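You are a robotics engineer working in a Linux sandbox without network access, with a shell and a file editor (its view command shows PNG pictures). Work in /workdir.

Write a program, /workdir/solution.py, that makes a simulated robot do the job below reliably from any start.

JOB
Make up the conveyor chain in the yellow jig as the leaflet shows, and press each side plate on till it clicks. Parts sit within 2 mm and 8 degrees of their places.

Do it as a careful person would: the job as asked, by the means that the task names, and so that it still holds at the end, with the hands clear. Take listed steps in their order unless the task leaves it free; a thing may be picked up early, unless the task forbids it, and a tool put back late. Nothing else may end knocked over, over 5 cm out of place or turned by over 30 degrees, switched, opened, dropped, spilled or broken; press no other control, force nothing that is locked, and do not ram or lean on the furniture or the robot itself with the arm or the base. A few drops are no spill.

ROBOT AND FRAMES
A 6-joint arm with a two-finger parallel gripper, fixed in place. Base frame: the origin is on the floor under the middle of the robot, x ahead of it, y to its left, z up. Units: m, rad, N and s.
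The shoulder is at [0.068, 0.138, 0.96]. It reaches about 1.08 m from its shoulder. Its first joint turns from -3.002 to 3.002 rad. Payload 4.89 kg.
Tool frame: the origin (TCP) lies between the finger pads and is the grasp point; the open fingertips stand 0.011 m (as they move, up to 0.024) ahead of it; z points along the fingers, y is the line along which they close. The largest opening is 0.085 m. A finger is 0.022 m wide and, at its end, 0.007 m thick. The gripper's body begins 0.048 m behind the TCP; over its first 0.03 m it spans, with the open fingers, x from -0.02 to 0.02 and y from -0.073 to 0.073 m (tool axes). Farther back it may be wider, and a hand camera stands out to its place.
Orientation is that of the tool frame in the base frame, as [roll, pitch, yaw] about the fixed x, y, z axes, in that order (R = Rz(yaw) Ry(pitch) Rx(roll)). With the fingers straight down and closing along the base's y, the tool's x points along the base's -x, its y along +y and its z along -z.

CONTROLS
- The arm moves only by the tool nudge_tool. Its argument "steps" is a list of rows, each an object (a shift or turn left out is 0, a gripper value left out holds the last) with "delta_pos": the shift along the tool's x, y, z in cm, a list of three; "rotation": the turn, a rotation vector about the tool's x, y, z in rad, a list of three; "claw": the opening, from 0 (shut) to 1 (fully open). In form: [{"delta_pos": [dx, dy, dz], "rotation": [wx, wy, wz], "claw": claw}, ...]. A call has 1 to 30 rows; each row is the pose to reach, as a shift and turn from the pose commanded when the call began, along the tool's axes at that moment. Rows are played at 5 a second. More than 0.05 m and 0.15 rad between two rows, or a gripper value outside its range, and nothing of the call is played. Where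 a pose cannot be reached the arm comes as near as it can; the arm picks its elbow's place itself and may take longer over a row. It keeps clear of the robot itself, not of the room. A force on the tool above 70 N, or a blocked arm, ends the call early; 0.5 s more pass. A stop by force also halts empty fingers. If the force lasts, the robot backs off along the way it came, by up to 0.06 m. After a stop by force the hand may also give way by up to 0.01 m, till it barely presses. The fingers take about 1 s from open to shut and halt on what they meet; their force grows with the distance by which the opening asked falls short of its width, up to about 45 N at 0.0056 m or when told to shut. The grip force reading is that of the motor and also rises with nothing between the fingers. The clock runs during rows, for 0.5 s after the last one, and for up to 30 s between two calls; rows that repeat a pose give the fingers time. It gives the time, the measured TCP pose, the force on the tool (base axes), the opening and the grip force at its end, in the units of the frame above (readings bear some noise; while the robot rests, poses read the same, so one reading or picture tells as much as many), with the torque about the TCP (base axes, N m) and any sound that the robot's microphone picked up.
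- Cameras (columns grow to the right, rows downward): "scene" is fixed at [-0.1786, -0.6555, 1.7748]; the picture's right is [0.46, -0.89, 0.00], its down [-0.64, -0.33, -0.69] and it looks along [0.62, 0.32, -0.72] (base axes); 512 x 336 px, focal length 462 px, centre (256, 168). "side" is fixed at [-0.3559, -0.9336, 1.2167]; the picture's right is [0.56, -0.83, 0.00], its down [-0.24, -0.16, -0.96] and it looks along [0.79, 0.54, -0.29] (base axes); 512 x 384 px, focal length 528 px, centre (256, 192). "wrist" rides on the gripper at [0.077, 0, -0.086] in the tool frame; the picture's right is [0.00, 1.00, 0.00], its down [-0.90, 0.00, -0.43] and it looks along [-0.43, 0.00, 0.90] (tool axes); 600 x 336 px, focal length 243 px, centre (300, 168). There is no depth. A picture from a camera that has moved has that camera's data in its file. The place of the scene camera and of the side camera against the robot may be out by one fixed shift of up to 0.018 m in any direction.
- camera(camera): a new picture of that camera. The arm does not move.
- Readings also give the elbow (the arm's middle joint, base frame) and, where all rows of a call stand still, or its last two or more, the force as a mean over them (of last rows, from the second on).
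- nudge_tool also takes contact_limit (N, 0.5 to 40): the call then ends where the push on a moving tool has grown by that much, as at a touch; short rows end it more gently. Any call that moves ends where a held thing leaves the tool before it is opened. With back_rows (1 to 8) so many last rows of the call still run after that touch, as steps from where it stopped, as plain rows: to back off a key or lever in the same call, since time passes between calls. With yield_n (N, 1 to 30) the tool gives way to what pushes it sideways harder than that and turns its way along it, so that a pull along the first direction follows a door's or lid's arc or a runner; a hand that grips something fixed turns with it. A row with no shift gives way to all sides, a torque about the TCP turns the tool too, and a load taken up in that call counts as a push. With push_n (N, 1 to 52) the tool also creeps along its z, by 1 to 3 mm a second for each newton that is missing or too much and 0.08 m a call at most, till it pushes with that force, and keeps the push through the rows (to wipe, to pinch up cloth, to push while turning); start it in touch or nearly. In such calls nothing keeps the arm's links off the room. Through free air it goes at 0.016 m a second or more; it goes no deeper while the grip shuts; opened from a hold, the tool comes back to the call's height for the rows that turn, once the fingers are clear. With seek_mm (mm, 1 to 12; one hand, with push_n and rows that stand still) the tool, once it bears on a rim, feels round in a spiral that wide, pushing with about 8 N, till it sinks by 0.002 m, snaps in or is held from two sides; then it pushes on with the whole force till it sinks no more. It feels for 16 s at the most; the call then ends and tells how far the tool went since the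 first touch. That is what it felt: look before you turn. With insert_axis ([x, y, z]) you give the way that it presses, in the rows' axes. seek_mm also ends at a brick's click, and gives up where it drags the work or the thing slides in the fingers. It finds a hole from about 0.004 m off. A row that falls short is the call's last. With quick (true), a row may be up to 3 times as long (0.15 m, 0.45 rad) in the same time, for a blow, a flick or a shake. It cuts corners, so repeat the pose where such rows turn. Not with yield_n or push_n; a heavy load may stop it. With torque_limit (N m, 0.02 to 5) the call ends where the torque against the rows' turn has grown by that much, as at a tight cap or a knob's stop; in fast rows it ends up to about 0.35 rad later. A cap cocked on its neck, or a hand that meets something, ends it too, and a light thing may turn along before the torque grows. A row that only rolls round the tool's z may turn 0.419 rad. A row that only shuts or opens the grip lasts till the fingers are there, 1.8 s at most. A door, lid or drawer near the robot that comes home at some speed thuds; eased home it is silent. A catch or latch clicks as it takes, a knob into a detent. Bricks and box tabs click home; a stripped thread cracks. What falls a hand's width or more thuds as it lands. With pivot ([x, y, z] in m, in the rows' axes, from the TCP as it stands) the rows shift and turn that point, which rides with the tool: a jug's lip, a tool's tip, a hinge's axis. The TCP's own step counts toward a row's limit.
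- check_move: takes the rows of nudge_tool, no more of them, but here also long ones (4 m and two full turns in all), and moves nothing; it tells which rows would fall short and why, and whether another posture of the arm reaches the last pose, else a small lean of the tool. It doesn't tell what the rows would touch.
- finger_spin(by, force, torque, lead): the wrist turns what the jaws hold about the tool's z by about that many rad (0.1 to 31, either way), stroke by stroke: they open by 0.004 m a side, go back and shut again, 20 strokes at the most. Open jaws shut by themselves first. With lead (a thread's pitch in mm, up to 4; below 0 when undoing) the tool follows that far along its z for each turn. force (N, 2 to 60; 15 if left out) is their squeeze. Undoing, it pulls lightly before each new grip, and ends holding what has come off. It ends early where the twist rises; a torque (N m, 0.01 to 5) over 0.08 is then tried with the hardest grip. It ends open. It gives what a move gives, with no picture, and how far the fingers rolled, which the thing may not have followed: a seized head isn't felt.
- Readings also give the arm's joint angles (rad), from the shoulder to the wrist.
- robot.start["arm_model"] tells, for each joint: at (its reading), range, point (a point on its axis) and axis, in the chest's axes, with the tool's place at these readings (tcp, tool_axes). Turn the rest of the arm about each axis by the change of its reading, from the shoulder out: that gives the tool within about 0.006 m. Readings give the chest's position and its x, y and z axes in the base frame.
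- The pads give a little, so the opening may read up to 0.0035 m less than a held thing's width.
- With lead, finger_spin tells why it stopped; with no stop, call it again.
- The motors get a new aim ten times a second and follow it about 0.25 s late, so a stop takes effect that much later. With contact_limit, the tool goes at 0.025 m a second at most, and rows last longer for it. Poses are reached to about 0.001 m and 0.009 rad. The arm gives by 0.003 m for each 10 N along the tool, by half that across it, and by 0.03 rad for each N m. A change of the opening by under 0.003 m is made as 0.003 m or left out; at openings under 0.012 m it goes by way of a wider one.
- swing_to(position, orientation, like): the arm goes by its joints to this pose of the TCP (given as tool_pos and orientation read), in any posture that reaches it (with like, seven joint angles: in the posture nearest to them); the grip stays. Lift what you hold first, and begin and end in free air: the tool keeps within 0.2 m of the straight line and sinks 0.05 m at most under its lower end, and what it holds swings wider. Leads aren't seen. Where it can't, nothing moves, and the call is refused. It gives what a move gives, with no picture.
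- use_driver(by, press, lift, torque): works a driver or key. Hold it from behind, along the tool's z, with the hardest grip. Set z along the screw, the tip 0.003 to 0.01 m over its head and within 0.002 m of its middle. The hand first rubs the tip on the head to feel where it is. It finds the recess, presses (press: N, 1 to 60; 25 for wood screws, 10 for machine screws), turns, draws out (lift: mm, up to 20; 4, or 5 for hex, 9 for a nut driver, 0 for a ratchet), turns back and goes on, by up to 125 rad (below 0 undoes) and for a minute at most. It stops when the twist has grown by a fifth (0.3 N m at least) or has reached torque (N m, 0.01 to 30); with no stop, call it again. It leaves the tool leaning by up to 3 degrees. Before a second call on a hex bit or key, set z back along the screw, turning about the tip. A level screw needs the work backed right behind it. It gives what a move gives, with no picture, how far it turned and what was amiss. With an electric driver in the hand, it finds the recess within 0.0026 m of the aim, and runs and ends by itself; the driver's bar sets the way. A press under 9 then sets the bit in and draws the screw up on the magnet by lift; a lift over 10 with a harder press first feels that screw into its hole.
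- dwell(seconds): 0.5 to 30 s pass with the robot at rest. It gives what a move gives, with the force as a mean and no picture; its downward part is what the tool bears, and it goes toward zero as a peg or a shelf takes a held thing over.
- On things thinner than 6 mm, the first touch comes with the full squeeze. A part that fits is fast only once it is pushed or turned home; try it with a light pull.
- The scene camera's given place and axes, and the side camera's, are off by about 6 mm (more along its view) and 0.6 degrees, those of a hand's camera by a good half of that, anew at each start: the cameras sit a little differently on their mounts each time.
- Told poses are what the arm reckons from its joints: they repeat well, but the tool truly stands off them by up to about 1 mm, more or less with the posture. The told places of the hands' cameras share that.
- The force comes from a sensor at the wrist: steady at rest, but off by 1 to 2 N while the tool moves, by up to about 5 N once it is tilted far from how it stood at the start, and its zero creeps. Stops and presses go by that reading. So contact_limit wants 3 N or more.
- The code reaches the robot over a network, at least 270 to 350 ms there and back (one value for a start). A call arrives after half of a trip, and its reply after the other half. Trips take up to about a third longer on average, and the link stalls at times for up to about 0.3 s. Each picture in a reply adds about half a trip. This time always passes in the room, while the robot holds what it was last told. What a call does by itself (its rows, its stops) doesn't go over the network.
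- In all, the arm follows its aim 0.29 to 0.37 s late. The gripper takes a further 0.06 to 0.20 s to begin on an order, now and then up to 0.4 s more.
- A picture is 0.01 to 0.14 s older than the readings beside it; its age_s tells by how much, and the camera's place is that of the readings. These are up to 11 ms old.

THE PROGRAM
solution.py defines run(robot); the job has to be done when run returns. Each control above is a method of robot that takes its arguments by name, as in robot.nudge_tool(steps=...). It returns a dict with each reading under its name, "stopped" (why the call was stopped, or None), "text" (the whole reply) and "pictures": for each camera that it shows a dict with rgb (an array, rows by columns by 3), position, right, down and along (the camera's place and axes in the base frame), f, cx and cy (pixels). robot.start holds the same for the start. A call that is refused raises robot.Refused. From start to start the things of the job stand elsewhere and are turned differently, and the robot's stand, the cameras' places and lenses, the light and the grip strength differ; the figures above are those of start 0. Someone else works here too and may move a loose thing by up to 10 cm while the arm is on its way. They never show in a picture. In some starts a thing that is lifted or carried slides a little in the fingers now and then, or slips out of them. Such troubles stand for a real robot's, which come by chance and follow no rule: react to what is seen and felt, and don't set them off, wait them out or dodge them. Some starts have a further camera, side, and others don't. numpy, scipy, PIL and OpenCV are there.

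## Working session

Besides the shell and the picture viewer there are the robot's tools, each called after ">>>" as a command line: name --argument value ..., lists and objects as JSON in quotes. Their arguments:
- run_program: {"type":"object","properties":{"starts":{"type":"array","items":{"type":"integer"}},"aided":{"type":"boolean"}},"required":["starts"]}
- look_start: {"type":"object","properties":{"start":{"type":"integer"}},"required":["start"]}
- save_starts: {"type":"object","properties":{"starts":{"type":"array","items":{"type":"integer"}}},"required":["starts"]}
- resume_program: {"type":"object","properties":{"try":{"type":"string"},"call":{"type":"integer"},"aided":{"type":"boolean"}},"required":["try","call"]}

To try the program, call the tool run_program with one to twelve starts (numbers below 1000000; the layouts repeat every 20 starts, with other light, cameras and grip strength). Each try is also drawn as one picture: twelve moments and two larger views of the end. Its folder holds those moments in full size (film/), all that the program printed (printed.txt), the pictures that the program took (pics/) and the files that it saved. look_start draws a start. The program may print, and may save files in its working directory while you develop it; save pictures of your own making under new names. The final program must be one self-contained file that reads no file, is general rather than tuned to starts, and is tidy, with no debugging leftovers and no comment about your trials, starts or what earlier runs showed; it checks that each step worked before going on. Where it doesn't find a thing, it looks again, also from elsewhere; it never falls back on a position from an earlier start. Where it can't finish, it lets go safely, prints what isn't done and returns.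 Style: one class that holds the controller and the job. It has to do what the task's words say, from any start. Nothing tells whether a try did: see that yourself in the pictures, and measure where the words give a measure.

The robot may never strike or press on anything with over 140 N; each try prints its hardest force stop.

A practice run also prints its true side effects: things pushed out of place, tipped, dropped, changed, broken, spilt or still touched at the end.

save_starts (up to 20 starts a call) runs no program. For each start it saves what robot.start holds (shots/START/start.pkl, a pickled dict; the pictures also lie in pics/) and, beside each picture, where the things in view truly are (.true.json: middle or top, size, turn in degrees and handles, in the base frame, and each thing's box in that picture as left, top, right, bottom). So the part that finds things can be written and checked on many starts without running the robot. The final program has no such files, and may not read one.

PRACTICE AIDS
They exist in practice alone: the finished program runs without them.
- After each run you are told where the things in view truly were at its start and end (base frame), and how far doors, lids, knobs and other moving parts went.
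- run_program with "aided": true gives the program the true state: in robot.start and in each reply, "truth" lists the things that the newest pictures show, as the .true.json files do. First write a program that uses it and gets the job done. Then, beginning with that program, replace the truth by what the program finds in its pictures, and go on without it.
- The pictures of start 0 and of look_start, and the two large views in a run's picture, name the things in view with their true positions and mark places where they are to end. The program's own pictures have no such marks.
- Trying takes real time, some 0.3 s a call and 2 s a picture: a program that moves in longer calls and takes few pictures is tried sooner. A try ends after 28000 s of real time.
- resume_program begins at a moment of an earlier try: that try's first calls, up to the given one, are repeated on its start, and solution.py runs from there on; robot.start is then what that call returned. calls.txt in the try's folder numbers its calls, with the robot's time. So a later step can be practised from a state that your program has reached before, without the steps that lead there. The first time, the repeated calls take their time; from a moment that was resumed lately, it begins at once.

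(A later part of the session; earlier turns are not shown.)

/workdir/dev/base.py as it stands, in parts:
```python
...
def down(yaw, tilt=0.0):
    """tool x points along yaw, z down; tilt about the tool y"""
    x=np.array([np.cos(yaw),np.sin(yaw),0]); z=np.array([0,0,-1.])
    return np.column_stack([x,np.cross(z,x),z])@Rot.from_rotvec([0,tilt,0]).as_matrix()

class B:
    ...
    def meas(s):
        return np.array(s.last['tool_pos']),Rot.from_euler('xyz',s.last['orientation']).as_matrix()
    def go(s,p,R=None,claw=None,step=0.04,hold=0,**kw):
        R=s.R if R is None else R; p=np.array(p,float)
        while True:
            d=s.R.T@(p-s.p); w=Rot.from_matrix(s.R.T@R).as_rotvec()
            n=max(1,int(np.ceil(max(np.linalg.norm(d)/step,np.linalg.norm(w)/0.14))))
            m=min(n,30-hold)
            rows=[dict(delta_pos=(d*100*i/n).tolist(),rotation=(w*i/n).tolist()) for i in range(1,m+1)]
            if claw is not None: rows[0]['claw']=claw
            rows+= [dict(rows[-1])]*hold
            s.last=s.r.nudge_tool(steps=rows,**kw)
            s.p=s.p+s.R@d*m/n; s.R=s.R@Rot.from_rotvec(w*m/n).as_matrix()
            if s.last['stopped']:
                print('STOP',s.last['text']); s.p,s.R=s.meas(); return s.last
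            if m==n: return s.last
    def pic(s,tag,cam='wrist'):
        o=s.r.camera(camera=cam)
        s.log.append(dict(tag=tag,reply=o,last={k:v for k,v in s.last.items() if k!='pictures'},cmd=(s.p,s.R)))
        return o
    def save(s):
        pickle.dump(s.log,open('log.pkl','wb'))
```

View /workdir/dev/a.png

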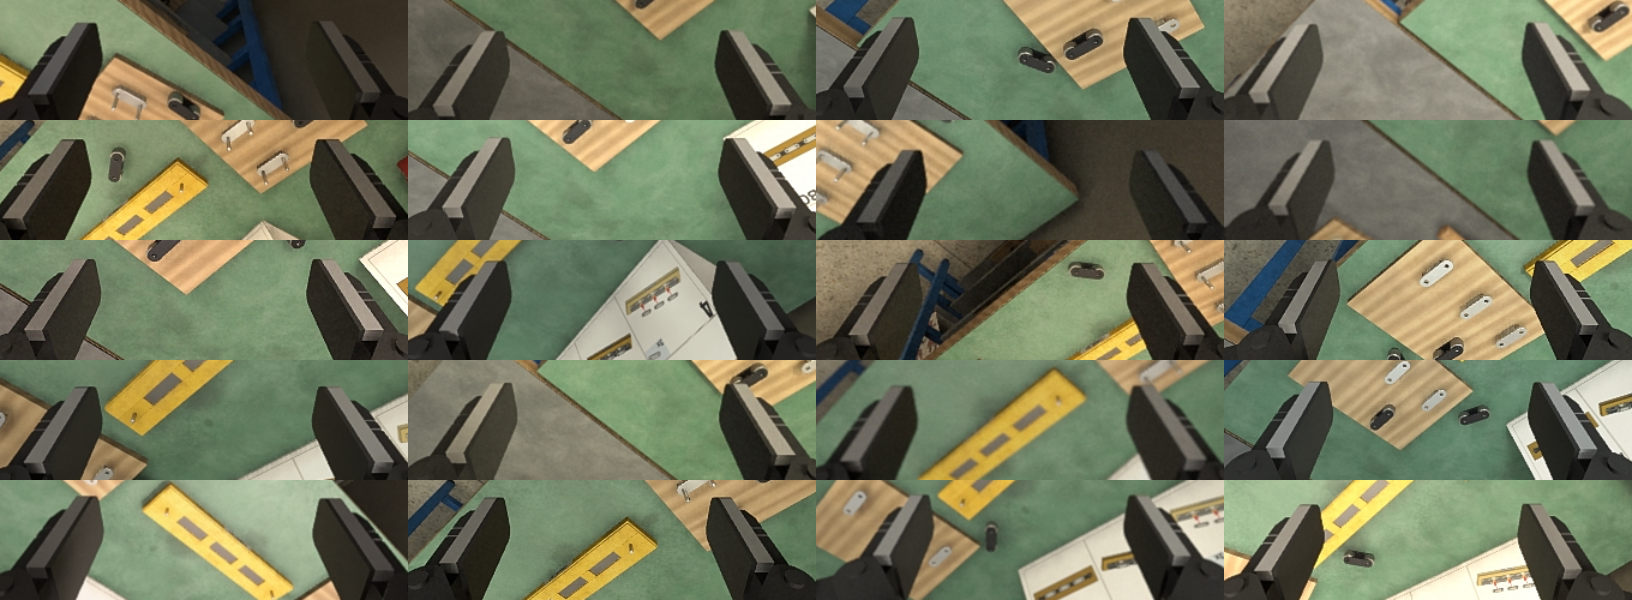

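>>> run_program --starts '[4,7,16,17]' --aided true

```text
start 4: the program ran to its end; ended at 181 s after 133 calls; force stops 1, the hardest at 222 N; side effects: none; picture: runs/004_start4/film.png
truly, at the start (base frame, m): chain jig middle [0.509, 0.339, 0.757], turned -45.0 degrees; pin link middle [0.247, 0.46, 0.775], turned -48.0 degrees; pin link middle [0.309, 0.518, 0.775], turned -48.0 degrees; pin link middle [0.372, 0.575, 0.775], turned -48.0 degrees; roller link middle [0.382, 0.331, 0.75], turned -14.0 degrees; roller link middle [0.278, 0.618, 0.762], turned -48.0 degrees; roller link middle [0.84, 0.195, 0.756], turned 27.0 degrees; roller link middle [0.77, 0.116, 0.762], turned -42.0 degrees; side plate middle [0.612, 0.082, 0.766], turned -42.0 degrees; side plate middle [0.669, 0.145, 0.766], turned -42.0 degrees; side plate middle [0.726, 0.209, 0.766], turned -42.0 degrees; parts board middle [0.279, 0.551, 0.75], turned -48.0 degrees
truly, at the end (base frame, m): chain jig middle [0.509, 0.339, 0.757], turned -45.0 degrees; pin link middle [0.247, 0.46, 0.775], turned -48.0 degrees; pin link middle [0.309, 0.518, 0.775], turned -48.0 degrees; pin link middle [0.372, 0.575, 0.775], turned -48.0 degrees; roller link middle [0.382, 0.331, 0.75], turned -14.0 degrees; roller link middle [0.278, 0.618, 0.762], turned -48.0 degrees; roller link middle [0.905, 0.161, 0.751], turned -32.0 degrees; roller link middle [0.77, 0.116, 0.762], turned -42.0 degrees; side plate middle [0.612, 0.082, 0.766], turned -42.0 degrees; side plate middle [0.669, 0.145, 0.766], turned -42.0 degrees; side plate middle [0.726, 0.209, 0.766], turned -42.0 degrees; parts board middle [0.703, 0.115, 0.752], turned -42.0 degrees
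4, 2776.12]))
still (array([  7.71, -45.71,  29.7 ]), array([ -13.56,   12.24, 2776.12]))
still (array([  7.71, -45.71,  29.7 ]), array([ -13.56,   12.24, 2776.12]))
x (array([  7.51, -45.71,  29.7 ]), array([ -13.56,   12.24, 2776.12]))
x (array([  7.31, -45.71,  29.7 ]), array([ -13.56,   12.24, 2776.12]))
x (array([  7.11, -45.71,  29.7 ]), array([ -13.56,   12.24, 2776.12]))
x (array([  6.91, -45.71,  29.7 ]), array([ -13.56,   12.24, 2776.12]))
x (array([  6.71, -45.71,  29.7 ]), array([ -13.56,   12.24, 2776.12]))
x (array([  6.51, -45.71,  29.7 ]), array([ -13.56,   12.24, 2776.12]))
-x (array([  6.71, -45.71,  29.7 ]), array([ -13.56,   12.24, 2776.12]))
-x (array([  6.91, -45.71,  29.7 ]), array([ -13.56,   12.24, 2776.12]))
-x (array([  7.11, -45.71,  29.7 ]), array([ -13.56,   12.24, 2776.12]))
-x (array([  7.31, -45.71,  29.7 ]), array([ -13.56,   12.24, 2776.12]))
-x (array([  7.51, -45.71,  29.7 ]), array([ -13.56,   12.24, 2776.12]))
-x (array([  7.71, -45.71,  29.7 ]), array([ -13.56,   12.24, 2776.12]))
rz (array([  7.71, -45.71,  29.7 ]), array([ -13.56,   12.27, 2779.12]))
rz (array([  7.71, -45.71,  29.7 ]), array([ -13.55,   12.3 , 2782.12]))
rz (array([  8.61, -45.41,  29.8 ]), array([ -13.44,   12.37, 2775.12]))
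rz (array([  8.71, -45.41,  29.9 ]), array([ -13.46,   12.39, 2780.12]))
rz (array([  8.71, -45.41,  29.8 ]), array([ -13.45,   12.42, 2783.12]))
-rz (array([  8.71, -45.41,  29.8 ]), array([ -13.46,   12.39, 2780.12]))
-rz (array([  8.71, -45.41,  29.9 ]), array([ -13.46,   12.36, 2777.12]))
-rz (array([  8.71, -45.41,  29.9 ]), array([ -13.47,   12.33, 2774.12]))
-rz (array([  7.71, -45.81,  29.9 ]), array([ -15.09,    9.51, 2779.12]))
-rz (array([  7.71, -45.81,  29.9 ]), array([ -13.93,   10.28, 2776.12]))
0.7 0.0592
0.5 0.0423
0.35 0.0304
0.23 0.0192
0.1 0.0088
0 0.0
1 0.0847
STOP time_s: 141.5
tool_pos: [0.6629, 0.694, 0.8904]
orientation: [-3.06, -0.003, -1.33]
contact_force: [-1.6, -4.4, 1.7]
wrist_torque: [0.06, 0.13, -0.13]
opening: 0.0843
gripper_force: 0.1
joint angles: [0.719, 1.243, 0.0, 0.257, 1.571, 1.611, -1.094]
elbow: [0.3581, 0.2709, 1.097]
joints allow a turn about the tool's z of: [4.014, -1.92]
chest position: [0.0002, -0.0001, 0.9599]
chest axes: [[1.0, 0.0001, -0.0002], [-0.0001, 1.0, -0.0001], [0.0002, 0.0001, 1.0]]
stops so far: 1, the hardest at 222 N
stopped in row 3: the force on the tool passed its limit at 222 N (the readings are from after the stop); the commanded pose is now the measured one

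start 7: the program ran to its end; ended at 181 s after 133 calls; force stops 0; side effects: none; picture: runs/004_start7/film.png
truly, at the start (base frame, m): chain jig middle [0.474, 0.446, 0.757], turned -45.0 degrees; pin link middle [0.188, 0.553, 0.775], turned -51.0 degrees; pin link middle [0.254, 0.606, 0.775], turned -51.0 degrees; pin link middle [0.32, 0.66, 0.775], turned -51.0 degrees; roller link middle [0.271, 0.509, 0.75], turned 109.0 degrees; roller link middle [0.23, 0.709, 0.762], turned -51.0 degrees; roller link middle [0.662, 0.408, 0.75], turned -62.0 degrees; roller link middle [0.724, 0.21, 0.762], turned -41.0 degrees; side plate middle [0.567, 0.175, 0.766], turned -41.0 degrees; side plate middle [0.623, 0.239, 0.766], turned -41.0 degrees; side plate middle [0.679, 0.303, 0.766], turned -41.0 degrees; parts board middle [0.657, 0.209, 0.752], turned -41.0 degrees
truly, at the end (base frame, m): chain jig middle [0.474, 0.446, 0.757], turned -45.0 degrees; pin link middle [0.188, 0.553, 0.775], turned -51.0 degrees; pin link middle [0.254, 0.606, 0.775], turned -51.0 degrees; pin link middle [0.32, 0.66, 0.775], turned -51.0 degrees; roller link middle [0.271, 0.509, 0.75], turned 109.0 degrees; roller link middle [0.23, 0.709, 0.762], turned -51.0 degrees; roller link middle [0.662, 0.408, 0.75], turned -62.0 degrees; roller link middle [0.724, 0.21, 0.762], turned -41.0 degrees; side plate middle [0.567, 0.175, 0.766], turned -41.0 degrees; side plate middle [0.623, 0.239, 0.766], turned -41.0 degrees; side plate middle [0.679, 0.303, 0.766], turned -41.0 degrees; parts board middle [0.226, 0.641, 0.75], turned -51.0 degrees; chain leaflet middle [0.825, 0.52, 0.873], turned -59.0 degrees; red shim bin middle [0.382, 1.018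, 0.802], turned -45.0 degrees
7.7]), array([    4.52,    -6.62, -2599.99])) [-0.1, -0.4, 0.3]
(array([-1.7,  2. , 17.5]), array([   -0.7 ,    -6.72, -2599.99])) [-0.2, 0.3, 0.2]
(array([-152.94,   87.24,   17.6 ]), array([    1.66,    -8.04, -2597.99])) [0.2, 0.3, -0.2]
(array([149.24, -84.04,  17.9 ]), array([   -0.7 ,    -6.72, -2599.99])) [-0.1, 0.1, 0.1]
(array([-2.1,  2.2, 17.9]), array([    3.32,    -9.1 , -2600.97])) [-0.2, 0.3, 0.0]
(array([-143.21,   91.21,   29.1 ]), array([ -12.55,   10.12, 2982.14])) [-0.1, 0.4, -0.2]
(array([  3.11, -57.51,  28.8 ]), array([ -10.54,    7.87, 2972.16])) [-0.1, -0.2, -0.4]
still (array([  3.11, -57.51,  28.8 ]), array([ -12.47,   10.15, 2972.14]))
still (array([  3.11, -57.51,  28.8 ]), array([ -12.47,   10.15, 2972.14]))
still (array([  3.11, -57.51,  28.8 ]), array([ -12.47,   10.15, 2972.14]))
x (array([  2.91, -57.51,  28.8 ]), array([ -12.47,   10.15, 2972.14]))
x (array([  2.71, -57.51,  28.8 ]), array([ -12.47,   10.15, 2972.14]))
x (array([  2.51, -57.51,  28.8 ]), array([ -12.47,   10.15, 2972.14]))
x (array([  2.31, -57.51,  28.8 ]), array([ -12.47,   10.15, 2972.14]))
x (array([  2.11, -57.51,  28.8 ]), array([ -12.47,   10.15, 2972.14]))
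x (array([  0.81, -57.61,  28.9 ]), array([ -12.47,   10.15, 2972.14]))
-x (array([  1.01, -57.61,  28.9 ]), array([ -12.47,   10.15, 2972.14]))
-x (array([  1.21, -57.71,  28.8 ]), array([ -12.47,   10.15, 2972.14]))
-x (array([  2.61, -57.81,  28.7 ]), array([ -12.47,   10.15, 2972.14]))
-x (array([  2.81, -57.71,  28.7 ]), array([ -12.47,   10.15, 2972.14]))
-x (array([  3.01, -57.71,  28.7 ]), array([ -12.47,   10.15, 2972.14]))
-x (array([  3.21, -57.81,  28.7 ]), array([ -12.47,   10.15, 2972.14]))
rz (array([  3.21, -57.71,  28.7 ]), array([ -12.38,   10.21, 2966.14]))
rz (array([  3.21, -57.81,  28.7 ]), array([ -12.38,   10.24, 2969.14]))
rz (array([  3.21, -57.71,  28.7 ]), array([ -12.37,   10.26, 2972.14]))
rz (array([  3.21, -57.81,  28.7 ]), array([ -12.3 ,   10.32, 2967.14]))
rz (array([  3.21, -57.71,  28.7 ]), array([ -12.29,   10.34, 2970.14]))
-rz (array([  3.21, -57.71,  28.7 ]), array([ -12.3 ,   10.32, 2967.14]))
-rz (array([  3.21, -57.71,  28.7 ]), array([ -12.3 ,   10.29, 2964.14]))
-rz (array([  3.21, -57.71,  28.7 ]), array([ -12.38,   10.24, 2969.14]))
-rz (array([  3.21, -57.71,  28.7 ]), array([ -12.38,   10.21, 2966.14]))
-rz (array([  3.21, -57.71,  28.7 ]), array([ -12.39,   10.18, 2963.14]))
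0.7 0.0592
0.5 0.0424
0.35 0.0304
0.23 0.0192
0.1 0.0088
0 0.0
1 0.0852

start 16: the program ran to its end; ended at 178 s after 133 calls; force stops 0; side effects: none; picture: runs/004_start16/film.png
truly, at the start (base frame, m): chain jig middle [0.587, -0.403, 0.757], turned -135.0 degrees; pin link middle [0.686, -0.146, 0.775], turned -131.0 degrees; pin link middle [0.75, -0.202, 0.775], turned -131.0 degrees; pin link middle [0.814, -0.258, 0.775], turned -131.0 degrees; roller link middle [0.717, -0.054, 0.762], turned 3.0 degrees; roller link middle [0.846, -0.16, 0.762], turned -131.0 degrees; roller link middle [0.378, -0.455, 0.75], turned -74.0 degrees; roller link middle [0.322, -0.653, 0.762], turned -139.0 degrees; side plate middle [0.309, -0.492, 0.766], turned -139.0 degrees; side plate middle [0.364, -0.557, 0.766], turned -139.0 degrees; side plate middle [0.42, -0.621, 0.766], turned -139.0 degrees; parts board middle [0.33, -0.586, 0.752], turned -139.0 degrees
truly, at the end (base frame, m): chain jig middle [0.587, -0.403, 0.757], turned -135.0 degrees; pin link middle [0.686, -0.146, 0.775], turned -131.0 degrees; pin link middle [0.75, -0.202, 0.775], turned -131.0 degrees; pin link middle [0.814, -0.258, 0.775], turned -131.0 degrees; roller link middle [0.717, -0.054, 0.762], turned 3.0 degrees; roller link middle [0.846, -0.16, 0.762], turned -131.0 degrees; roller link middle [0.378, -0.455, 0.75], turned -74.0 degrees; roller link middle [0.322, -0.653, 0.762], turned -139.0 degrees; side plate middle [0.309, -0.492, 0.766], turned -139.0 degrees; side plate middle [0.364, -0.557, 0.766], turned -139.0 degrees; side plate middle [0.42, -0.621, 0.766], turned -139.0 degrees; chain leaflet middle [0.847, -0.622, 0.873],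 turned -135.0 degrees; parts board middle [0.779, -0.168, 0.75], turned -131.0 degrees; red shim bin middle [1.16, -0.311, 0.802], turned -135.0 degrees
 ,  0.9, 16.5]), array([   -7.9 ,    -8.06, -2491.19])) [0.1, -0.2, 0.3]
(array([ 0.8,  0.9, 17.2]), array([   -5.99,     1.49, -2488.19])) [0.4, 0.5, 0.1]
(array([ 76.34, 153.34,  16.2 ]), array([   -7.15,    -0.87, -2486.19])) [0.1, -0.5, -0.1]
(array([ -75.64, -152.04,   16.7 ]), array([   -5.99,     1.48, -2486.19])) [0.4, 0.7, 0.2]
(array([ 1.3,  0.6, 16.7]), array([   -8.68,    -3.71, -2493.18])) [0.1, 0.0, -0.1]
(array([ 82.41, 144.31,  27.7 ]), array([  13.94,    6.82, 3086.97])) [0.3, -0.1, 0.6]
(array([-65.21,  -2.81,  27.5 ]), array([  12.11,   17.68, 3076.9 ])) [0.4, 0.0, 0.3]
still (array([-65.21,  -2.81,  27.6 ]), array([  12.11,   17.68, 3076.9 ]))
still (array([-65.21,  -2.81,  27.6 ]), array([  12.11,   17.68, 3076.9 ]))
still (array([-65.21,  -2.81,  27.6 ]), array([  12.11,   17.68, 3076.9 ]))
x (array([-65.41,  -2.81,  27.6 ]), array([  12.11,   17.68, 3076.9 ]))
x (array([-65.61,  -2.81,  27.5 ]), array([  12.11,   17.68, 3076.9 ]))
x (array([-65.81,  -2.81,  27.6 ]), array([  12.11,   17.68, 3076.9 ]))
x (array([-66.81,  -2.91,  27.5 ]), array([  12.11,   17.68, 3076.9 ]))
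x (array([-67.01,  -2.91,  27.5 ]), array([  12.11,   17.68, 3076.9 ]))
x (array([-67.21,  -2.91,  27.5 ]), array([  12.11,   17.68, 3076.9 ]))
-x (array([-67.01,  -2.91,  27.5 ]), array([  12.11,   17.68, 3076.9 ]))
-x (array([-66.81,  -2.91,  27.5 ]), array([  12.11,   17.68, 3076.9 ]))
-x (array([-66.61,  -2.91,  27.5 ]), array([  12.11,   17.68, 3076.9 ]))
-x (array([-66.41,  -2.91,  27.5 ]), array([  12.11,   17.68, 3076.9 ]))
-x (array([-65.31,  -3.21,  27.7 ]), array([  12.11,   17.68, 3076.9 ]))
-x (array([-65.21,  -3.21,  27.6 ]), array([  12.11,   17.68, 3076.9 ]))
rz (array([-65.21,  -3.21,  27.7 ]), array([  12.27,   19.74, 3070.88]))
rz (array([-65.21,  -3.21,  27.6 ]), array([  12.31,   19.74, 3073.88]))
rz (array([-65.21,  -3.21,  27.6 ]), array([  12.36,   19.74, 3076.88]))
rz (array([-65.21,  -3.21,  27.7 ]), array([  12.44,   19.64, 3071.88]))
rz (array([-65.21,  -3.21,  27.6 ]), array([  12.49,   19.64, 3074.88]))
-rz (array([-65.21,  -3.21,  27.6 ]), array([  12.44,   19.64, 3071.88]))
-rz (array([-65.21,  -3.21,  27.6 ]), array([  12.4 ,   19.65, 3068.88]))
-rz (array([-65.21,  -3.21,  27.6 ]), array([  11.18,   18.7 , 3073.89]))
-rz (array([-65.21,  -3.21,  27.6 ]), array([  11.15,   18.7 , 3070.89]))
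-rz (array([-65.21,  -3.21,  27.6 ]), array([  11.11,   18.7 , 3067.89]))
0.7 0.059
0.5 0.0425
0.35 0.0302
0.23 0.0191
0.1 0.0083
0 0.0
1 0.0853

start 17: the program ran to its end; ended at 186 s after 133 calls; force stops 0; side effects: none; picture: runs/004_start17/film.png
truly, at the start (base frame, m): chain jig middle [0.474, 0.446, 0.757], turned -45.0 degrees; pin link middle [0.198, 0.571, 0.775], turned -51.0 degrees; pin link middle [0.264, 0.624, 0.775], turned -51.0 degrees; pin link middle [0.331, 0.678, 0.775], turned -51.0 degrees; roller link middle [0.119, 0.711, 0.757], turned -4.0 degrees; roller link middle [0.24, 0.726, 0.762], turned -51.0 degrees; roller link middle [0.495, 0.16, 0.75], turned 146.0 degrees; roller link middle [0.737, 0.204, 0.762], turned -46.0 degrees; side plate middle [0.578, 0.181, 0.766], turned -46.0 degrees; side plate middle [0.639, 0.241, 0.766], turned -46.0 degrees; side plate middle [0.699, 0.3, 0.766], turned -46.0 degrees; parts board middle [0.236, 0.659, 0.75], turned -51.0 degrees
truly, at the end (base frame, m): chain jig middle [0.474, 0.446, 0.757], turned -45.0 degrees; pin link middle [0.198, 0.571, 0.775], turned -51.0 degrees; pin link middle [0.264, 0.624, 0.775], turned -51.0 degrees; pin link middle [0.331, 0.678, 0.775], turned -51.0 degrees; roller link middle [0.119, 0.711, 0.757], turned -4.0 degrees; roller link middle [0.24, 0.726, 0.762], turned -51.0 degrees; roller link middle [0.495, 0.16, 0.75], turned 146.0 degrees; roller link middle [0.737, 0.204, 0.762], turned -46.0 degrees; side plate middle [0.578, 0.181, 0.766], turned -46.0 degrees; side plate middle [0.639, 0.241, 0.766], turned -46.0 degrees; side plate middle [0.699, 0.3, 0.766], turned -46.0 degrees; chain leaflet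 middle [0.771, 0.711, 0.873], turned -45.0 degrees; parts board middle [0.236, 0.659, 0.75], turned -51.0 degrees; red shim bin middle [0.382, 1.018, 0.802], turned -45.0 degrees
.1, 17.3]), array([    3.84,    -4.01, -2600.99])) [0.6, 1.1, 0.1]
(array([-1.3,  1.8, 17.6]), array([   -2.38,    -4.22, -2599.99])) [-0.9, 0.8, 0.2]
(array([-152.04,   88.14,   17.1 ]), array([    2.32,    -6.87, -2599.99])) [-0.2, 0.5, 0.0]
(array([150.04, -83.34,  17.6 ]), array([   -0.03,    -5.55, -2599.99])) [-0.6, 1.1, 0.0]
(array([-1.2,  2.6, 17.8]), array([    8.68,    -8.4 , -2597.95])) [-0.3, 0.8, 0.1]
(array([-142.21,   91.01,   28.4 ]), array([  -6.38,    7.51, 2979.18])) [-0.3, 0.3, 0.2]
(array([  4.01, -57.21,  28.3 ]), array([  -6.36,   19.15, 2968.16])) [-0.9, 1.3, -0.2]
still (array([  4.01, -57.21,  28.3 ]), array([  -6.36,   19.15, 2968.16]))
still (array([  4.01, -57.21,  28.3 ]), array([  -6.36,   19.15, 2968.16]))
still (array([  4.01, -57.21,  28.3 ]), array([  -6.36,   19.15, 2968.16]))
x (array([  3.81, -57.21,  28.3 ]), array([  -6.36,   19.15, 2968.16]))
x (array([  3.61, -57.21,  28.3 ]), array([  -6.36,   19.15, 2968.16]))
x (array([  3.41, -57.21,  28.3 ]), array([  -6.36,   19.15, 2968.16]))
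x (array([  3.21, -57.21,  28.3 ]), array([  -6.36,   19.15, 2968.16]))
x (array([  2.11, -57.31,  28.6 ]), array([  -6.36,   19.15, 2968.16]))
x (array([  2.01, -57.41,  28.5 ]), array([  -6.36,   19.15, 2968.16]))
-x (array([  2.21, -57.41,  28.5 ]), array([  -6.36,   19.15, 2968.16]))
-x (array([  2.41, -57.41,  28.5 ]), array([  -6.36,   19.15, 2968.16]))
-x (array([  2.61, -57.41,  28.5 ]), array([  -6.36,   19.15, 2968.16]))
-x (array([  2.81, -57.41,  28.5 ]), array([  -6.36,   19.15, 2968.16]))
-x (array([  3.01, -57.41,  28.5 ]), array([  -6.36,   19.15, 2968.16]))
-x (array([  4.31, -57.41,  28.4 ]), array([  -6.36,   19.15, 2968.16]))
rz (array([  4.21, -57.31,  28.4 ]), array([  -6.34,   19.18, 2971.16]))
rz (array([  4.01, -57.31,  28.4 ]), array([ -16.74,   20.17, 2968.09]))
rz (array([  4.11, -57.41,  28.3 ]), array([ -14.83,   17.91, 2972.11]))
rz (array([  4.11, -57.41,  28.3 ]), array([ -14.71,   17.97, 2967.11]))
rz (array([  4.11, -57.41,  28.3 ]), array([ -14.7 ,   18.  , 2970.11]))
-rz (array([  4.11, -57.41,  28.3 ]), array([ -14.71,   17.97, 2967.11]))
-rz (array([  4.11, -57.41,  28.3 ]), array([ -14.73,   17.93, 2964.11]))
-rz (array([  4.11, -57.41,  28.3 ]), array([ -14.86,   17.87, 2970.11]))
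-rz (array([  4.11, -57.41,  28.3 ]), array([ -14.87,   17.83, 2967.11]))
-rz (array([  4.11, -57.41,  28.3 ]), array([ -14.89,   17.79, 2964.11]))
0.7 0.0592
0.5 0.0422
0.35 0.0304
0.23 0.0192
0.1 0.009
0 0.0
1 0.0851
```

```bash
cd /workdir; head -12 runs/004_start7/printed.txt; python - <<'E'
s=open('dev/base.py').read()
s=s.replace("""            if m==n: return s.last
""","""            pm,Rm=s.meas()
            if np.linalg.norm(pm-s.p)>.006 or Rot.from_matrix(Rm.T@s.R).magnitude()>.05:
                print('SHORT',s.last['text']); s.save(); raise RuntimeError
            if m==n: return s.last
""")
s+='''
LOG=open('dbg.txt','w')
def log(*a): print(*a,file=LOG,flush=True)
'''
open('dev/base.py','w').write(s)
E
cat dev/base.py > solution.py; cat >> solution.py <<'E'
def run(robot):
    np.set_printoptions(precision=2,suppress=True)
    b=B(robot); T=robot.start['truth']
    get=lambda n:[t for t in T if t['name']==n]
    j=get('chain jig')[0]; a=np.radians(j['yaw']); c=np.array(j['centre']); c[2]=0.74
    ex=np.array([np.cos(a),np.sin(a),0]); ey=np.array([-np.sin(a),np.cos(a),0]); ez=np.array([0,0,1.])
    def err():
        p,R=b.meas(); return (p-b.p)*1000, Rot.from_matrix(R@b.R.T).as_rotvec()*1000
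    b.go(c+ez*.28,down(a-np.pi/2))
    for u in(-.3,0,.3):
        b.go(c+ez*.24+ex*u+ey*.03,down(a-np.pi/2,.2)); b.pic('survey')
    for dy,t,h,u in[(0,0,.08,0),(0,.4,.10,0),(.8,0,.08,0),(1.57,0,.07,0),(1.57,0,.07,-.09),(1.57,0,.07,.09),(2.3,0,.1,0),(0,-.3,.08,0),(-.8,0,.08,0),(-1.57,0,.07,0),(-1.57,0,.07,.09),(-1.57,0,.07,-.09),(-2.3,0,.1,0),(0,0,.06,.1),(0,0,.06,-.1)]:
        b.go(c+ez*h+ex*u,down(a-np.pi/2+dy,t),hold=1); b.pic('jig'); log(*err(),b.last['contact_force'])
    rng=np.random.default_rng(0); p0=b.p.copy(); R0=b.R.copy()
    for amp in(.0005,.001,.002,.004):
      for i in range(8):
        d=rng.normal(size=3); d*=amp/np.linalg.norm(d)
        b.go(b.p+d); log('rnd',d*1000,*err())
    for i in range(6):
        b.go(b.p-ez*.002); log('dn',*err())
    for i in range(6):
        b.go(p0+ez*.01);log('up',*err()); b.go(p0,step=.002); log('rep',*err())
    for i in range(4):
        b.go(p0+ez*.01);log('up',*err()); b.go(p0,step=.002,contact_limit=5); log('repc',*err())
    b.go(b.p+ez*.06)
    for cl in(.7,.5,.35,.23,.1,0,1):
        b.go(b.p,claw=cl); b.pic('claw')
    for n in('pin link','roller link','side plate'):
      for t in get(n)[:4 if n[0]=='r' else 2]:
        p=np.array(t['centre']); y=np.radians(t['yaw'])
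        y=a-np.pi/2+(y-a+np.pi)%np.pi-np.pi/2
        b.go([*b.p[:2],.86])
        b.go([*p[:2],.86],down(y)); b.pic(n)
        b.go(p+ez*.04,down(y),hold=1); b.pic(n)
        y=a-np.pi/2+(y-a+np.pi/2)%np.pi-np.pi/2
        b.go(p+ez*.06,down(y),hold=1); b.pic(n)
    b.save()
E
```

```text
(array([-1.1, -0.3,  0.6]), array([1.13, 3.95, 0.19])) [0.0, 0.0, 0.3]
(array([-0.4,  0.2,  0.6]), array([ 2.45, -0.38, -2.42])) [-1.0, 0.4, 1.5]
(array([-1. ,  0.3,  0.7]), array([ 3.84,  1.01, -0.74])) [0.7, -0.5, -1.0]
(array([-1.1,  0.1,  1.1]), array([2.91, 5.64, 3.2 ])) [0.0, 0.3, 0.1]
(array([-0.6,  0.4,  0.8]), array([ 1.83,  0.99, -0.81])) [-0.1, 0.2, 0.5]
(array([-0.76, -0.04,  0.8 ]), array([ 1.83,  0.99, -0.81])) [-0.4, -0.4, 0.3]
(array([-0.74,  0.14,  0.5 ]), array([ 3.25,  2.41, -0.81])) [0.0, 0.1, -0.2]
(array([-1.3,  0. ,  0.7]), array([-2.3 ,  4.72,  2.2 ])) [0.1, 0.0, 0.1]
(array([-2. ,  2. , 17.7]), array([    4.52,    -6.62, -2599.99])) [-0.1, -0.4, 0.3]
(array([-1.7,  2. , 17.5]), array([   -0.7 ,    -6.72, -2599.99])) [-0.2, 0.3, 0.2]
(array([-152.94,   87.24,   17.6 ]), array([    1.66,    -8.04, -2597.99])) [0.2, 0.3, -0.2]
(array([149.24, -84.04,  17.9 ]), array([   -0.7 ,    -6.72, -2599.99])) [-0.1, 0.1, 0.1]
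```

>>> run_program --starts '[4,14,16,17]' --aided true

```text
start 4: the program ran to its end; ended at 239 s after 166 calls; force stops 0; side effects: none; picture: runs/005_start4/film.png
truly, at the start (base frame, m): chain jig middle [0.509, 0.339, 0.757], turned -45.0 degrees; pin link middle [0.247, 0.46, 0.775], turned -48.0 degrees; pin link middle [0.309, 0.518, 0.775], turned -48.0 degrees; pin link middle [0.372, 0.575, 0.775], turned -48.0 degrees; roller link middle [0.382, 0.331, 0.75], turned -14.0 degrees; roller link middle [0.278, 0.618, 0.762], turned -48.0 degrees; roller link middle [0.84, 0.195, 0.756], turned 27.0 degrees; roller link middle [0.77, 0.116, 0.762], turned -42.0 degrees; side plate middle [0.612, 0.082, 0.766], turned -42.0 degrees; side plate middle [0.669, 0.145, 0.766], turned -42.0 degrees; side plate middle [0.726, 0.209, 0.766], turned -42.0 degrees; parts board middle [0.279, 0.551, 0.75], turned -48.0 degrees
truly, at the end (base frame, m): chain jig middle [0.509, 0.339, 0.757], turned -45.0 degrees; pin link middle [0.247, 0.46, 0.775], turned -48.0 degrees; pin link middle [0.309, 0.518, 0.775], turned -48.0 degrees; pin link middle [0.372, 0.575, 0.775], turned -48.0 degrees; roller link middle [0.382, 0.331, 0.75], turned -14.0 degrees; roller link middle [0.278, 0.618, 0.762], turned -48.0 degrees; roller link middle [0.84, 0.195, 0.756], turned 27.0 degrees; roller link middle [0.77, 0.116, 0.762], turned -42.0 degrees; side plate middle [0.612, 0.082, 0.766], turned -42.0 degrees; side plate middle [0.669, 0.145, 0.766], turned -42.0 degrees; side plate middle [0.726, 0.209, 0.766], turned -42.0 degrees; parts board middle [0.703, 0.115, 0.752], turned -42.0 degrees; chain leaflet middle [0.742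, 0.533, 0.873], turned -35.0 degrees

start 14: the program ran to its end; ended at 242 s after 166 calls; force stops 0; side effects: none; picture: runs/005_start14/film.png
truly, at the start (base frame, m): chain jig middle [0.438, 0.481, 0.757], turned -45.0 degrees; pin link middle [0.17, 0.592, 0.775], turned -47.0 degrees; pin link middle [0.232, 0.65, 0.775], turned -47.0 degrees; pin link middle [0.295, 0.708, 0.775], turned -47.0 degrees; roller link middle [0.224, 0.546, 0.75], turned -149.0 degrees; roller link middle [0.201, 0.75, 0.762], turned -47.0 degrees; roller link middle [0.434, 0.288, 0.75], turned 63.0 degrees; roller link middle [0.692, 0.247, 0.762], turned -41.0 degrees; side plate middle [0.535, 0.212, 0.766], turned -41.0 degrees; side plate middle [0.591, 0.276, 0.766], turned -41.0 degrees; side plate middle [0.647, 0.34, 0.766], turned -41.0 degrees; parts board middle [0.202, 0.683, 0.75], turned -47.0 degrees
truly, at the end (base frame, m): chain jig middle [0.438, 0.481, 0.757], turned -45.0 degrees; pin link middle [0.167, 0.589, 0.775], turned -56.0 degrees; pin link middle [0.232, 0.65, 0.775], turned -47.0 degrees; pin link middle [0.295, 0.708, 0.775], turned -47.0 degrees; roller link middle [0.224, 0.546, 0.75], turned -149.0 degrees; roller link middle [0.201, 0.75, 0.762], turned -47.0 degrees; roller link middle [0.434, 0.288, 0.75], turned 63.0 degrees; roller link middle [0.692, 0.247, 0.762], turned -41.0 degrees; side plate middle [0.535, 0.212, 0.766], turned -41.0 degrees; side plate middle [0.591, 0.276, 0.766], turned -41.0 degrees; side plate middle [0.647, 0.34, 0.766], turned -41.0 degrees; parts board middle [0.625, 0.246, 0.752], turned -41.0 degrees; chain leaflet middle [0.694, 0.685, 0.873], turned -34.0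 degrees

start 16: the program ran to its end; ended at 232 s after 166 calls; force stops 0; side effects: none; picture: runs/005_start16/film.png
truly, at the start (base frame, m): chain jig middle [0.587, -0.403, 0.757], turned -135.0 degrees; pin link middle [0.686, -0.146, 0.775], turned -131.0 degrees; pin link middle [0.75, -0.202, 0.775], turned -131.0 degrees; pin link middle [0.814, -0.258, 0.775], turned -131.0 degrees; roller link middle [0.717, -0.054, 0.762], turned 3.0 degrees; roller link middle [0.846, -0.16, 0.762], turned -131.0 degrees; roller link middle [0.378, -0.455, 0.75], turned -74.0 degrees; roller link middle [0.322, -0.653, 0.762], turned -139.0 degrees; side plate middle [0.309, -0.492, 0.766], turned -139.0 degrees; side plate middle [0.364, -0.557, 0.766], turned -139.0 degrees; side plate middle [0.42, -0.621, 0.766], turned -139.0 degrees; parts board middle [0.33, -0.586, 0.752], turned -139.0 degrees
truly, at the end (base frame, m): chain jig middle [0.587, -0.403, 0.757], turned -135.0 degrees; pin link middle [0.686, -0.146, 0.775], turned -131.0 degrees; pin link middle [0.75, -0.202, 0.775], turned -131.0 degrees; pin link middle [0.814, -0.258, 0.775], turned -131.0 degrees; roller link middle [0.717, -0.054, 0.762], turned 3.0 degrees; roller link middle [0.797, -0.209, 0.762], turned -133.0 degrees; roller link middle [0.378, -0.455, 0.75], turned -74.0 degrees; roller link middle [0.322, -0.653, 0.762], turned -139.0 degrees; side plate middle [0.309, -0.492, 0.766], turned -139.0 degrees; side plate middle [0.364, -0.557, 0.766], turned -139.0 degrees; side plate middle [0.42, -0.621, 0.766], turned -139.0 degrees; parts board middle [0.33, -0.586, 0.752], turned -139.0 degrees; parts board middle [0.424, -0.665, 0.42],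 turned -135.0 degrees

start 17: the program ran to its end; ended at 246 s after 166 calls; force stops 0; side effects: none; picture: runs/005_start17/film.png
truly, at the start (base frame, m): chain jig middle [0.474, 0.446, 0.757], turned -45.0 degrees; pin link middle [0.198, 0.571, 0.775], turned -51.0 degrees; pin link middle [0.264, 0.624, 0.775], turned -51.0 degrees; pin link middle [0.331, 0.678, 0.775], turned -51.0 degrees; roller link middle [0.119, 0.711, 0.757], turned -4.0 degrees; roller link middle [0.24, 0.726, 0.762], turned -51.0 degrees; roller link middle [0.495, 0.16, 0.75], turned 146.0 degrees; roller link middle [0.737, 0.204, 0.762], turned -46.0 degrees; side plate middle [0.578, 0.181, 0.766], turned -46.0 degrees; side plate middle [0.639, 0.241, 0.766], turned -46.0 degrees; side plate middle [0.699, 0.3, 0.766], turned -46.0 degrees; parts board middle [0.236, 0.659, 0.75], turned -51.0 degrees
truly, at the end (base frame, m): chain jig middle [0.474, 0.446, 0.757], turned -45.0 degrees; pin link middle [0.198, 0.571, 0.775], turned -51.0 degrees; pin link middle [0.264, 0.624, 0.775], turned -51.0 degrees; pin link middle [0.331, 0.678, 0.775], turned -51.0 degrees; roller link middle [0.119, 0.711, 0.757], turned -4.0 degrees; roller link middle [0.24, 0.726, 0.762], turned -51.0 degrees; roller link middle [0.495, 0.16, 0.75], turned 146.0 degrees; roller link middle [0.737, 0.204, 0.762], turned -46.0 degrees; side plate middle [0.578, 0.181, 0.766], turned -46.0 degrees; side plate middle [0.639, 0.241, 0.766], turned -46.0 degrees; side plate middle [0.699, 0.3, 0.766], turned -46.0 degrees; parts board middle [0.67, 0.208, 0.752], turned -46.0 degrees; small thumb nut middle [0.711, 0.202, 0.435], turned -45.0 degrees; chain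 leaflet middle [0.708, 0.657, 0.873], turned -60.0 degrees; parts board middle [0.735, 0.283, 0.42], turned -45.0 degrees
```

```bash
cd /workdir; cat runs/005_start4/dbg.txt
```

```text
[ 0.3 -0.4 -0.3] [-0.42 -0.42 -1.81] [0.2, -0.8, 0.5]
[ 0.4 -0.1  0.3] [ 5.17 -0.49 -3.2 ] [0.4, -0.1, -0.8]
[ 0.7 -0.2  0.4] [-0.02  1.59 -0.81] [0.4, -0.6, 0.2]
[ 0.6 -0.1 -0.1] [-1.12  1.13 -0.81] [0.2, -0.5, 0.6]
[ 0.44 -0.04 -0.5 ] [-2.53  2.55 -2.81] [0.7, -0.2, 0.2]
[ 0.26 -0.16 -0.2 ] [ 0.29  2.54 -2.8 ] [0.1, -0.3, 0.1]
[ 0.1 -0.   0.4] [ 3.42 -3.19  2.2 ] [0.1, -0.7, 0.1]
[0.2 0.2 0.7] [ 3.84  1.   -2.74] [-0.3, -0.7, 0.3]
[ 0.6  0.  -0.2] [ 3.55 -3.05  1.01] [0.0, 0.0, 0.2]
[ 0.6 -0.1  0.4] [ 1.7   1.12 -4.99] [0.0, 0.1, 0.2]
[ 0.56 -0.16  0.5 ] [ 1.83  2.41 -1.99] [-0.3, 0.0, 0.2]
[-0.06  0.06  0.3 ] [ 1.13  1.7  -1.99] [0.3, -0.1, 0.0]
[ 0.4 -0.5  0.5] [1.96 0.71 2.01] [-0.2, 0.2, 0.3]
[ 0.19  0.01 -0.4 ] [ 0.29 -2.54 -1.81] [0.1, -0.3, 0.3]
[-0.49  0.09  0.1 ] [-1.13 -3.95 -1.81] [0.2, -0.5, 0.0]
rnd [ 0.09 -0.1   0.48] [-0.18 -0.11 -0.48] [ 0.29 -2.54 -1.81]
rnd [ 0.08 -0.41  0.28] [-0.16  0.1   0.54] [ 0.29 -2.54 -1.81]
rnd [ 0.37  0.27 -0.2 ] [ 0.27  0.33 -0.46] [ 0.29 -2.54 -1.81]
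rnd [-0.45 -0.22  0.01] [-0.19  0.35 -0.07] [ 0.29 -2.54 -1.81]
rnd [-0.44 -0.04 -0.24] [0.25 0.39 0.16] [ 0.29 -2.54 -1.81]
rnd [-0.38 -0.28 -0.16] [0.63 0.67 0.33] [ 0.29 -2.54 -1.81]
rnd [ 0.18  0.46 -0.06] [0.45 0.21 0.38] [ 0.29 -2.54 -1.81]
rnd [ 0.44 -0.21  0.11] [0.01 0.42 0.27] [ 0.29 -2.54 -1.81]
rnd [ 0.77  0.08 -0.63] [ 0.24  0.44 -0.29] [ 0.29 -2.54 -1.81]
rnd [-0.88 -0.43  0.21] [ 0.62 -0.42 -0.2 ] [ 0.29 -2.54 -1.81]
rnd [-0.97 -0.2  -0.15] [ 0.09  0.38 -0.05] [ 0.29 -2.54 -1.81]
rnd [0.79 0.31 0.52] [0.59 0.46 0.33] [ 0.29 -2.54 -1.81]
rnd [-0.64 -0.13  0.76] [-0.07  0.39 -0.43] [ 0.29 -2.54 -1.81]
rnd [ 0.6  -0.51  0.61] [ 0.72  0.3  -0.05] [ 0.29 -2.54 -1.81]
rnd [0.85 0.49 0.17] [ 0.87  0.   -0.11] [ 0.29 -2.54 -1.81]
rnd [-0.13  0.59  0.8 ] [0.5  0.41 0.29] [ 0.29 -2.54 -1.81]
rnd [1.6  1.16 0.32] [ 0.8  -0.25 -0.13] [ 0.29 -2.54 -1.81]
rnd [-1.76 -0.01  0.95] [ 0.26  0.25 -0.08] [ 0.29 -2.54 -1.81]
rnd [-1.82  0.56  0.61] [0.68 0.5  0.31] [ 0.29 -2.54 -1.81]
rnd [ 0.91 -1.55 -0.87] [ 0.67 -0.15  0.38] [ 0.29 -2.54 -1.81]
rnd [-0.41 -1.09  1.62] [ 0.48 -0.26 -0.35] [ 0.29 -2.54 -1.81]
rnd [-1.53  1.01 -0.8 ] [0.41 0.53 0.55] [ 0.29 -2.54 -1.81]
rnd [1.47 1.22 0.59] [ 0.94 -0.1  -0.04] [ 0.29 -2.54 -1.81]
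rnd [-1.91  0.05  0.59] [0.25 0.26 0.27] [ 0.29 -2.54 -1.81]
rnd [ 1.85 -1.14  3.36] [ 0.1  -0.5   0.01] [ 0.29 -2.54 -1.81]
rnd [-3.02 -1.51  2.14] [0.32 0.31 0.07] [ 0.29 -2.54 -1.81]
rnd [0.1  3.98 0.37] [ 0.32 -0.17  0.4 ] [ 0.29 -2.54 -1.81]
rnd [-1.92 -1.15 -3.31] [0.34 0.38 0.71] [ 0.29 -2.54 -1.81]
rnd [-3.32  1.64  1.51] [ 0.07 -0.36  0.3 ] [ 0.29 -2.54 -1.81]
rnd [ 2.29 -1.34  2.99] [ 0.67 -0.03  0.51] [ 0.29 -2.54 -1.81]
rnd [-0.69  3.8  -1.04] [0.67 0.58 0.25] [-1.13 -1.13 -1.81]
rnd [-2.28  0.77  3.2 ] [ 0.94 -0.1   0.66] [ 0.29 -2.54 -1.81]
dn [ 0.74 -0.3   0.06] [ 0.29 -2.54 -1.81]
dn [ 0.64 -0.1   0.16] [ 0.29 -2.54 -1.81]
dn [0.64 0.   0.16] [ 0.29 -2.54 -1.81]
dn [0.84 0.   0.06] [ 0.29 -2.54 -1.81]
dn [1.04 0.   0.16] [ 0.29 -2.54 -1.81]
dn [1.04 0.1  0.06] [ 0.29 -2.54 -1.81]
up [ 0.61 -0.01  0.2 ] [ 0.29 -2.54 -1.81]
rep [0.91 0.59 0.  ] [ 0.29 -2.54 -1.81]
up [ 0.41  0.29 -0.1 ] [ 0.29 -2.54 -1.81]
rep [ 0.81  0.59 -0.1 ] [ 0.29 -2.54 -1.81]
up [ 0.51  0.49 -0.2 ] [ 0.29 -2.54 -1.81]
rep [ 0.41  0.19 -0.1 ] [ 0.29 -2.54 -1.81]
up [ 0.01  0.09 -0.3 ] [ 0.29 -2.54 -1.81]
rep [0.71 0.39 0.7 ] [ 0.29 -2.54 -1.81]
up [0.31 0.19 0.3 ] [ 0.29 -2.54 -1.81]
rep [ 0.81  0.59 -0.1 ] [ 0.29 -2.54 -1.81]
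up [0.41 0.39 0.8 ] [ 0.29 -2.54 -1.81]
rep [0.71 0.49 0.3 ] [ 0.29 -2.54 -1.81]
up [0.51 0.29 0.3 ] [ 0.29 -2.54 -1.81]
repc [0.81 0.39 0.2 ] [ 0.29 -2.54 -1.81]
up [ 0.61  0.19 -0.2 ] [ 0.29 -2.54 -1.81]
repc [ 0.01  0.09 -0.4 ] [ 0.29 -2.54 -1.81]
up [0.01 0.19 0.4 ] [ 0.29 -2.54 -1.81]
repc [0.31 0.49 0.3 ] [ 0.29 -2.54 -1.81]
up [0.11 0.29 0.6 ] [ 0.29 -2.54 -1.81]
repc [0.51 0.29 0.3 ] [ 0.29 -2.54 -1.81]
```

```bash
cd /workdir; python - <<'E'
import pickle,numpy as np,cv2
from scipy.spatial.transform import Rotation as Rot
np.set_printoptions(precision=3,suppress=True,linewidth=200)
for s in (4,14,16,17):
    L=pickle.load(open(f'runs/005_start{s}/log.pkl','rb'))
    t=[];r=[]
    for e in L:
        w=e['reply']['pictures']['wrist']; d=e['last']
        R=Rot.from_euler('xyz',d['orientation']).as_matrix()
        C=np.array([w['right'],w['down'],w['along']]).T
        t.append(R.T@(w['position']-d['tool_pos'])*1000); r.append(R.T@C)
    t=np.array(t); r=Rot.from_matrix(r); m=r.mean()
    print(s,t.mean(0),t.std(0),m.as_matrix().T.ravel()*1000,(m.inv()*r).as_rotvec().std(0)*1000)
M=m.as_matrix(); tm=t.mean(0)/1000
for e in L[3:32]:
    w=e['reply']['pictures']['wrist']; d=e['last']
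    C=np.array([w['right'],w['down'],w['along']]).T
    R=C@M.T; p=w['position']-R@tm
    print(e['cmd'][0]*1000,p*1000,np.array(d['tool_pos'])*1000,Rot.from_matrix(e['cmd'][1]).as_euler('xyz',degrees=True),Rot.from_matrix(R).as_euler('xyz',degrees=True))
E
```

```text
4 [ 76.069   0.2   -86.316] [0.167 0.185 0.168] [   0.145 1000.      -0.038 -902.734    0.114 -430.199 -430.199    0.097  902.734] [0.897 0.927 1.023]
14 [ 76.019   0.208 -86.343] [0.197 0.194 0.189] [   1.569  999.999    0.163 -902.739    1.486 -430.186 -430.186    0.528  902.74 ] [0.728 0.938 0.819]
16 [ 76.022   0.198 -86.34 ] [0.2   0.246 0.191] [   1.059  999.999    0.054 -902.864    0.979 -429.925 -429.924    0.406  902.865] [0.827 1.024 1.139]
17 [ 76.048   0.23  -86.26 ] [0.215 0.2   0.186] [   1.928  999.998   -0.236 -903.021    1.64  -429.594 -429.593    1.042  903.022] [1.233 1.038 0.928]
[474. 446. 820.] [474.418 445.855 819.762] [474.5 445.8 819.5] [-180.    0. -135.] [ 179.853    0.016 -134.921]
[474. 446. 840.] [474.494 446.492 839.892] [474.3 446.5 839.8] [-180.     -22.918 -135.   ] [-179.946  -22.982 -134.953]
[474. 446. 820.] [474.069 446.094 819.893] [474.1 446.4 820.1] [180.      0.    -89.163] [179.932  -0.033 -89.204]
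[474. 446. 810.] [474.107 446.499 810.259] [474.4 446.4 810.2] [180.      0.    -45.046] [179.892   0.018 -44.951]
[410.36 509.64 810.  ] [410.556 510.23  810.759] [410.4 510.5 810.6] [180.      0.    -45.046] [179.859   0.013 -44.925]
[537.64 382.36 810.  ] [537.707 382.491 810.459] [537.8 382.1 810.3] [180.      0.    -45.046] [179.884   0.015 -44.956]
[474. 446. 840.] [474.246 446.495 840.419] [474.1 446.7 840.3] [180.     0.    -3.22] [179.789   0.287  -3.284]
[474. 446. 820.] [474.136 446.096 820.232] [474.4 446.1 820.5] [-180.      17.189 -135.   ] [ 179.755   17.347 -135.018]
[474. 446. 820.] [474.634 445.935 820.157] [474.6 446.2 820.2] [180.      0.    179.163] [-179.851   -0.064  179.233]
[474. 446. 810.] [474.673 446.093 810.092] [474.6 446.3 810. ] [180.      0.    135.046] [-179.781   -0.036  134.924]
[537.64 382.36 810.  ] [537.682 382.486 810.01 ] [538.  382.4 810.1] [180.      0.    135.046] [-179.762   -0.024  134.947]
[410.36 509.64 810.  ] [410.419 509.63  810.195] [410.2 510.  810.2] [180.      0.    135.046] [-179.785   -0.031  134.967]
[474. 446. 840.] [473.933 446.123 840.229] [474.2 446.  840.3] [180.     0.    93.22] [-179.725    0.214   93.359]
[544.711 375.289 800.   ] [545.568 375.709 799.568] [545.2 375.5 799.7] [-180.    0. -135.] [ 179.786   -0.127 -134.995]
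[403.289 516.711 800.   ] [403.314 516.293 800.285] [403.2 516.3 800.2] [-180.    0. -135.] [ 179.78    -0.115 -135.03 ]
[403.289 516.711 860.   ] [403.692 516.782 860.068] [403.8 516.6 860.3] [-180.    0. -135.] [ 179.779   -0.127 -135.029]
[403.289 516.711 860.   ] [403.692 516.782 859.968] [403.8 516.6 860.3] [-180.    0. -135.] [ 179.781   -0.127 -135.029]
[403.289 516.711 860.   ] [403.692 516.782 860.068] [403.8 516.6 860.3] [-180.    0. -135.] [ 179.781   -0.127 -135.029]
[403.289 516.711 860.   ] [403.692 516.782 860.068] [403.8 516.6 860.3] [-180.    0. -135.] [ 179.781   -0.127 -135.029]
[403.289 516.711 860.   ] [403.692 516.782 859.968] [403.8 516.6 860.3] [-180.    0. -135.] [ 179.781   -0.127 -135.029]
[403.289 516.711 860.   ] [403.692 516.782 860.068] [403.8 516.6 860.3] [-180.    0. -135.] [ 179.781   -0.127 -135.029]
[403.289 516.711 860.   ] [403.692 516.782 860.068] [403.8 516.6 860.3] [-180.    0. -135.] [ 179.779   -0.127 -135.029]
[198. 571. 860.] [197.848 570.735 860.066] [197.9 571.  860.1] [180.   0. -51.] [179.775   0.098 -50.988]
[198. 571. 815.] [198.339 571.095 815.663] [198.1 571.  815. ] [180.   0. -51.] [179.794   0.09  -51.038]
[198. 571. 835.] [198.043 570.811 835.435] [198.1 570.8 835.4] [-180.    0. -141.] [ 179.899    0.074 -140.765]
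[264. 624. 860.] [264.346 624.436 860.006] [264.3 624.5 860. ] [180.   0. -51.] [-179.9     -0.027  -50.789]
[264. 624. 815.] [264.32  623.885 815.395] [264.3 623.8 815.4] [180.   0. -51.] [-179.889   -0.03   -50.845]
[264. 624. 835.] [264.246 624.103 835.213] [264.2 624.4 835.2] [-180.    0. -141.] [-179.749   -0.017 -140.973]
[119. 711. 860.] [119.036 711.053 859.893] [119.  711.  859.9] [180.   0. 176.] [179.808  -0.033 176.224]
```

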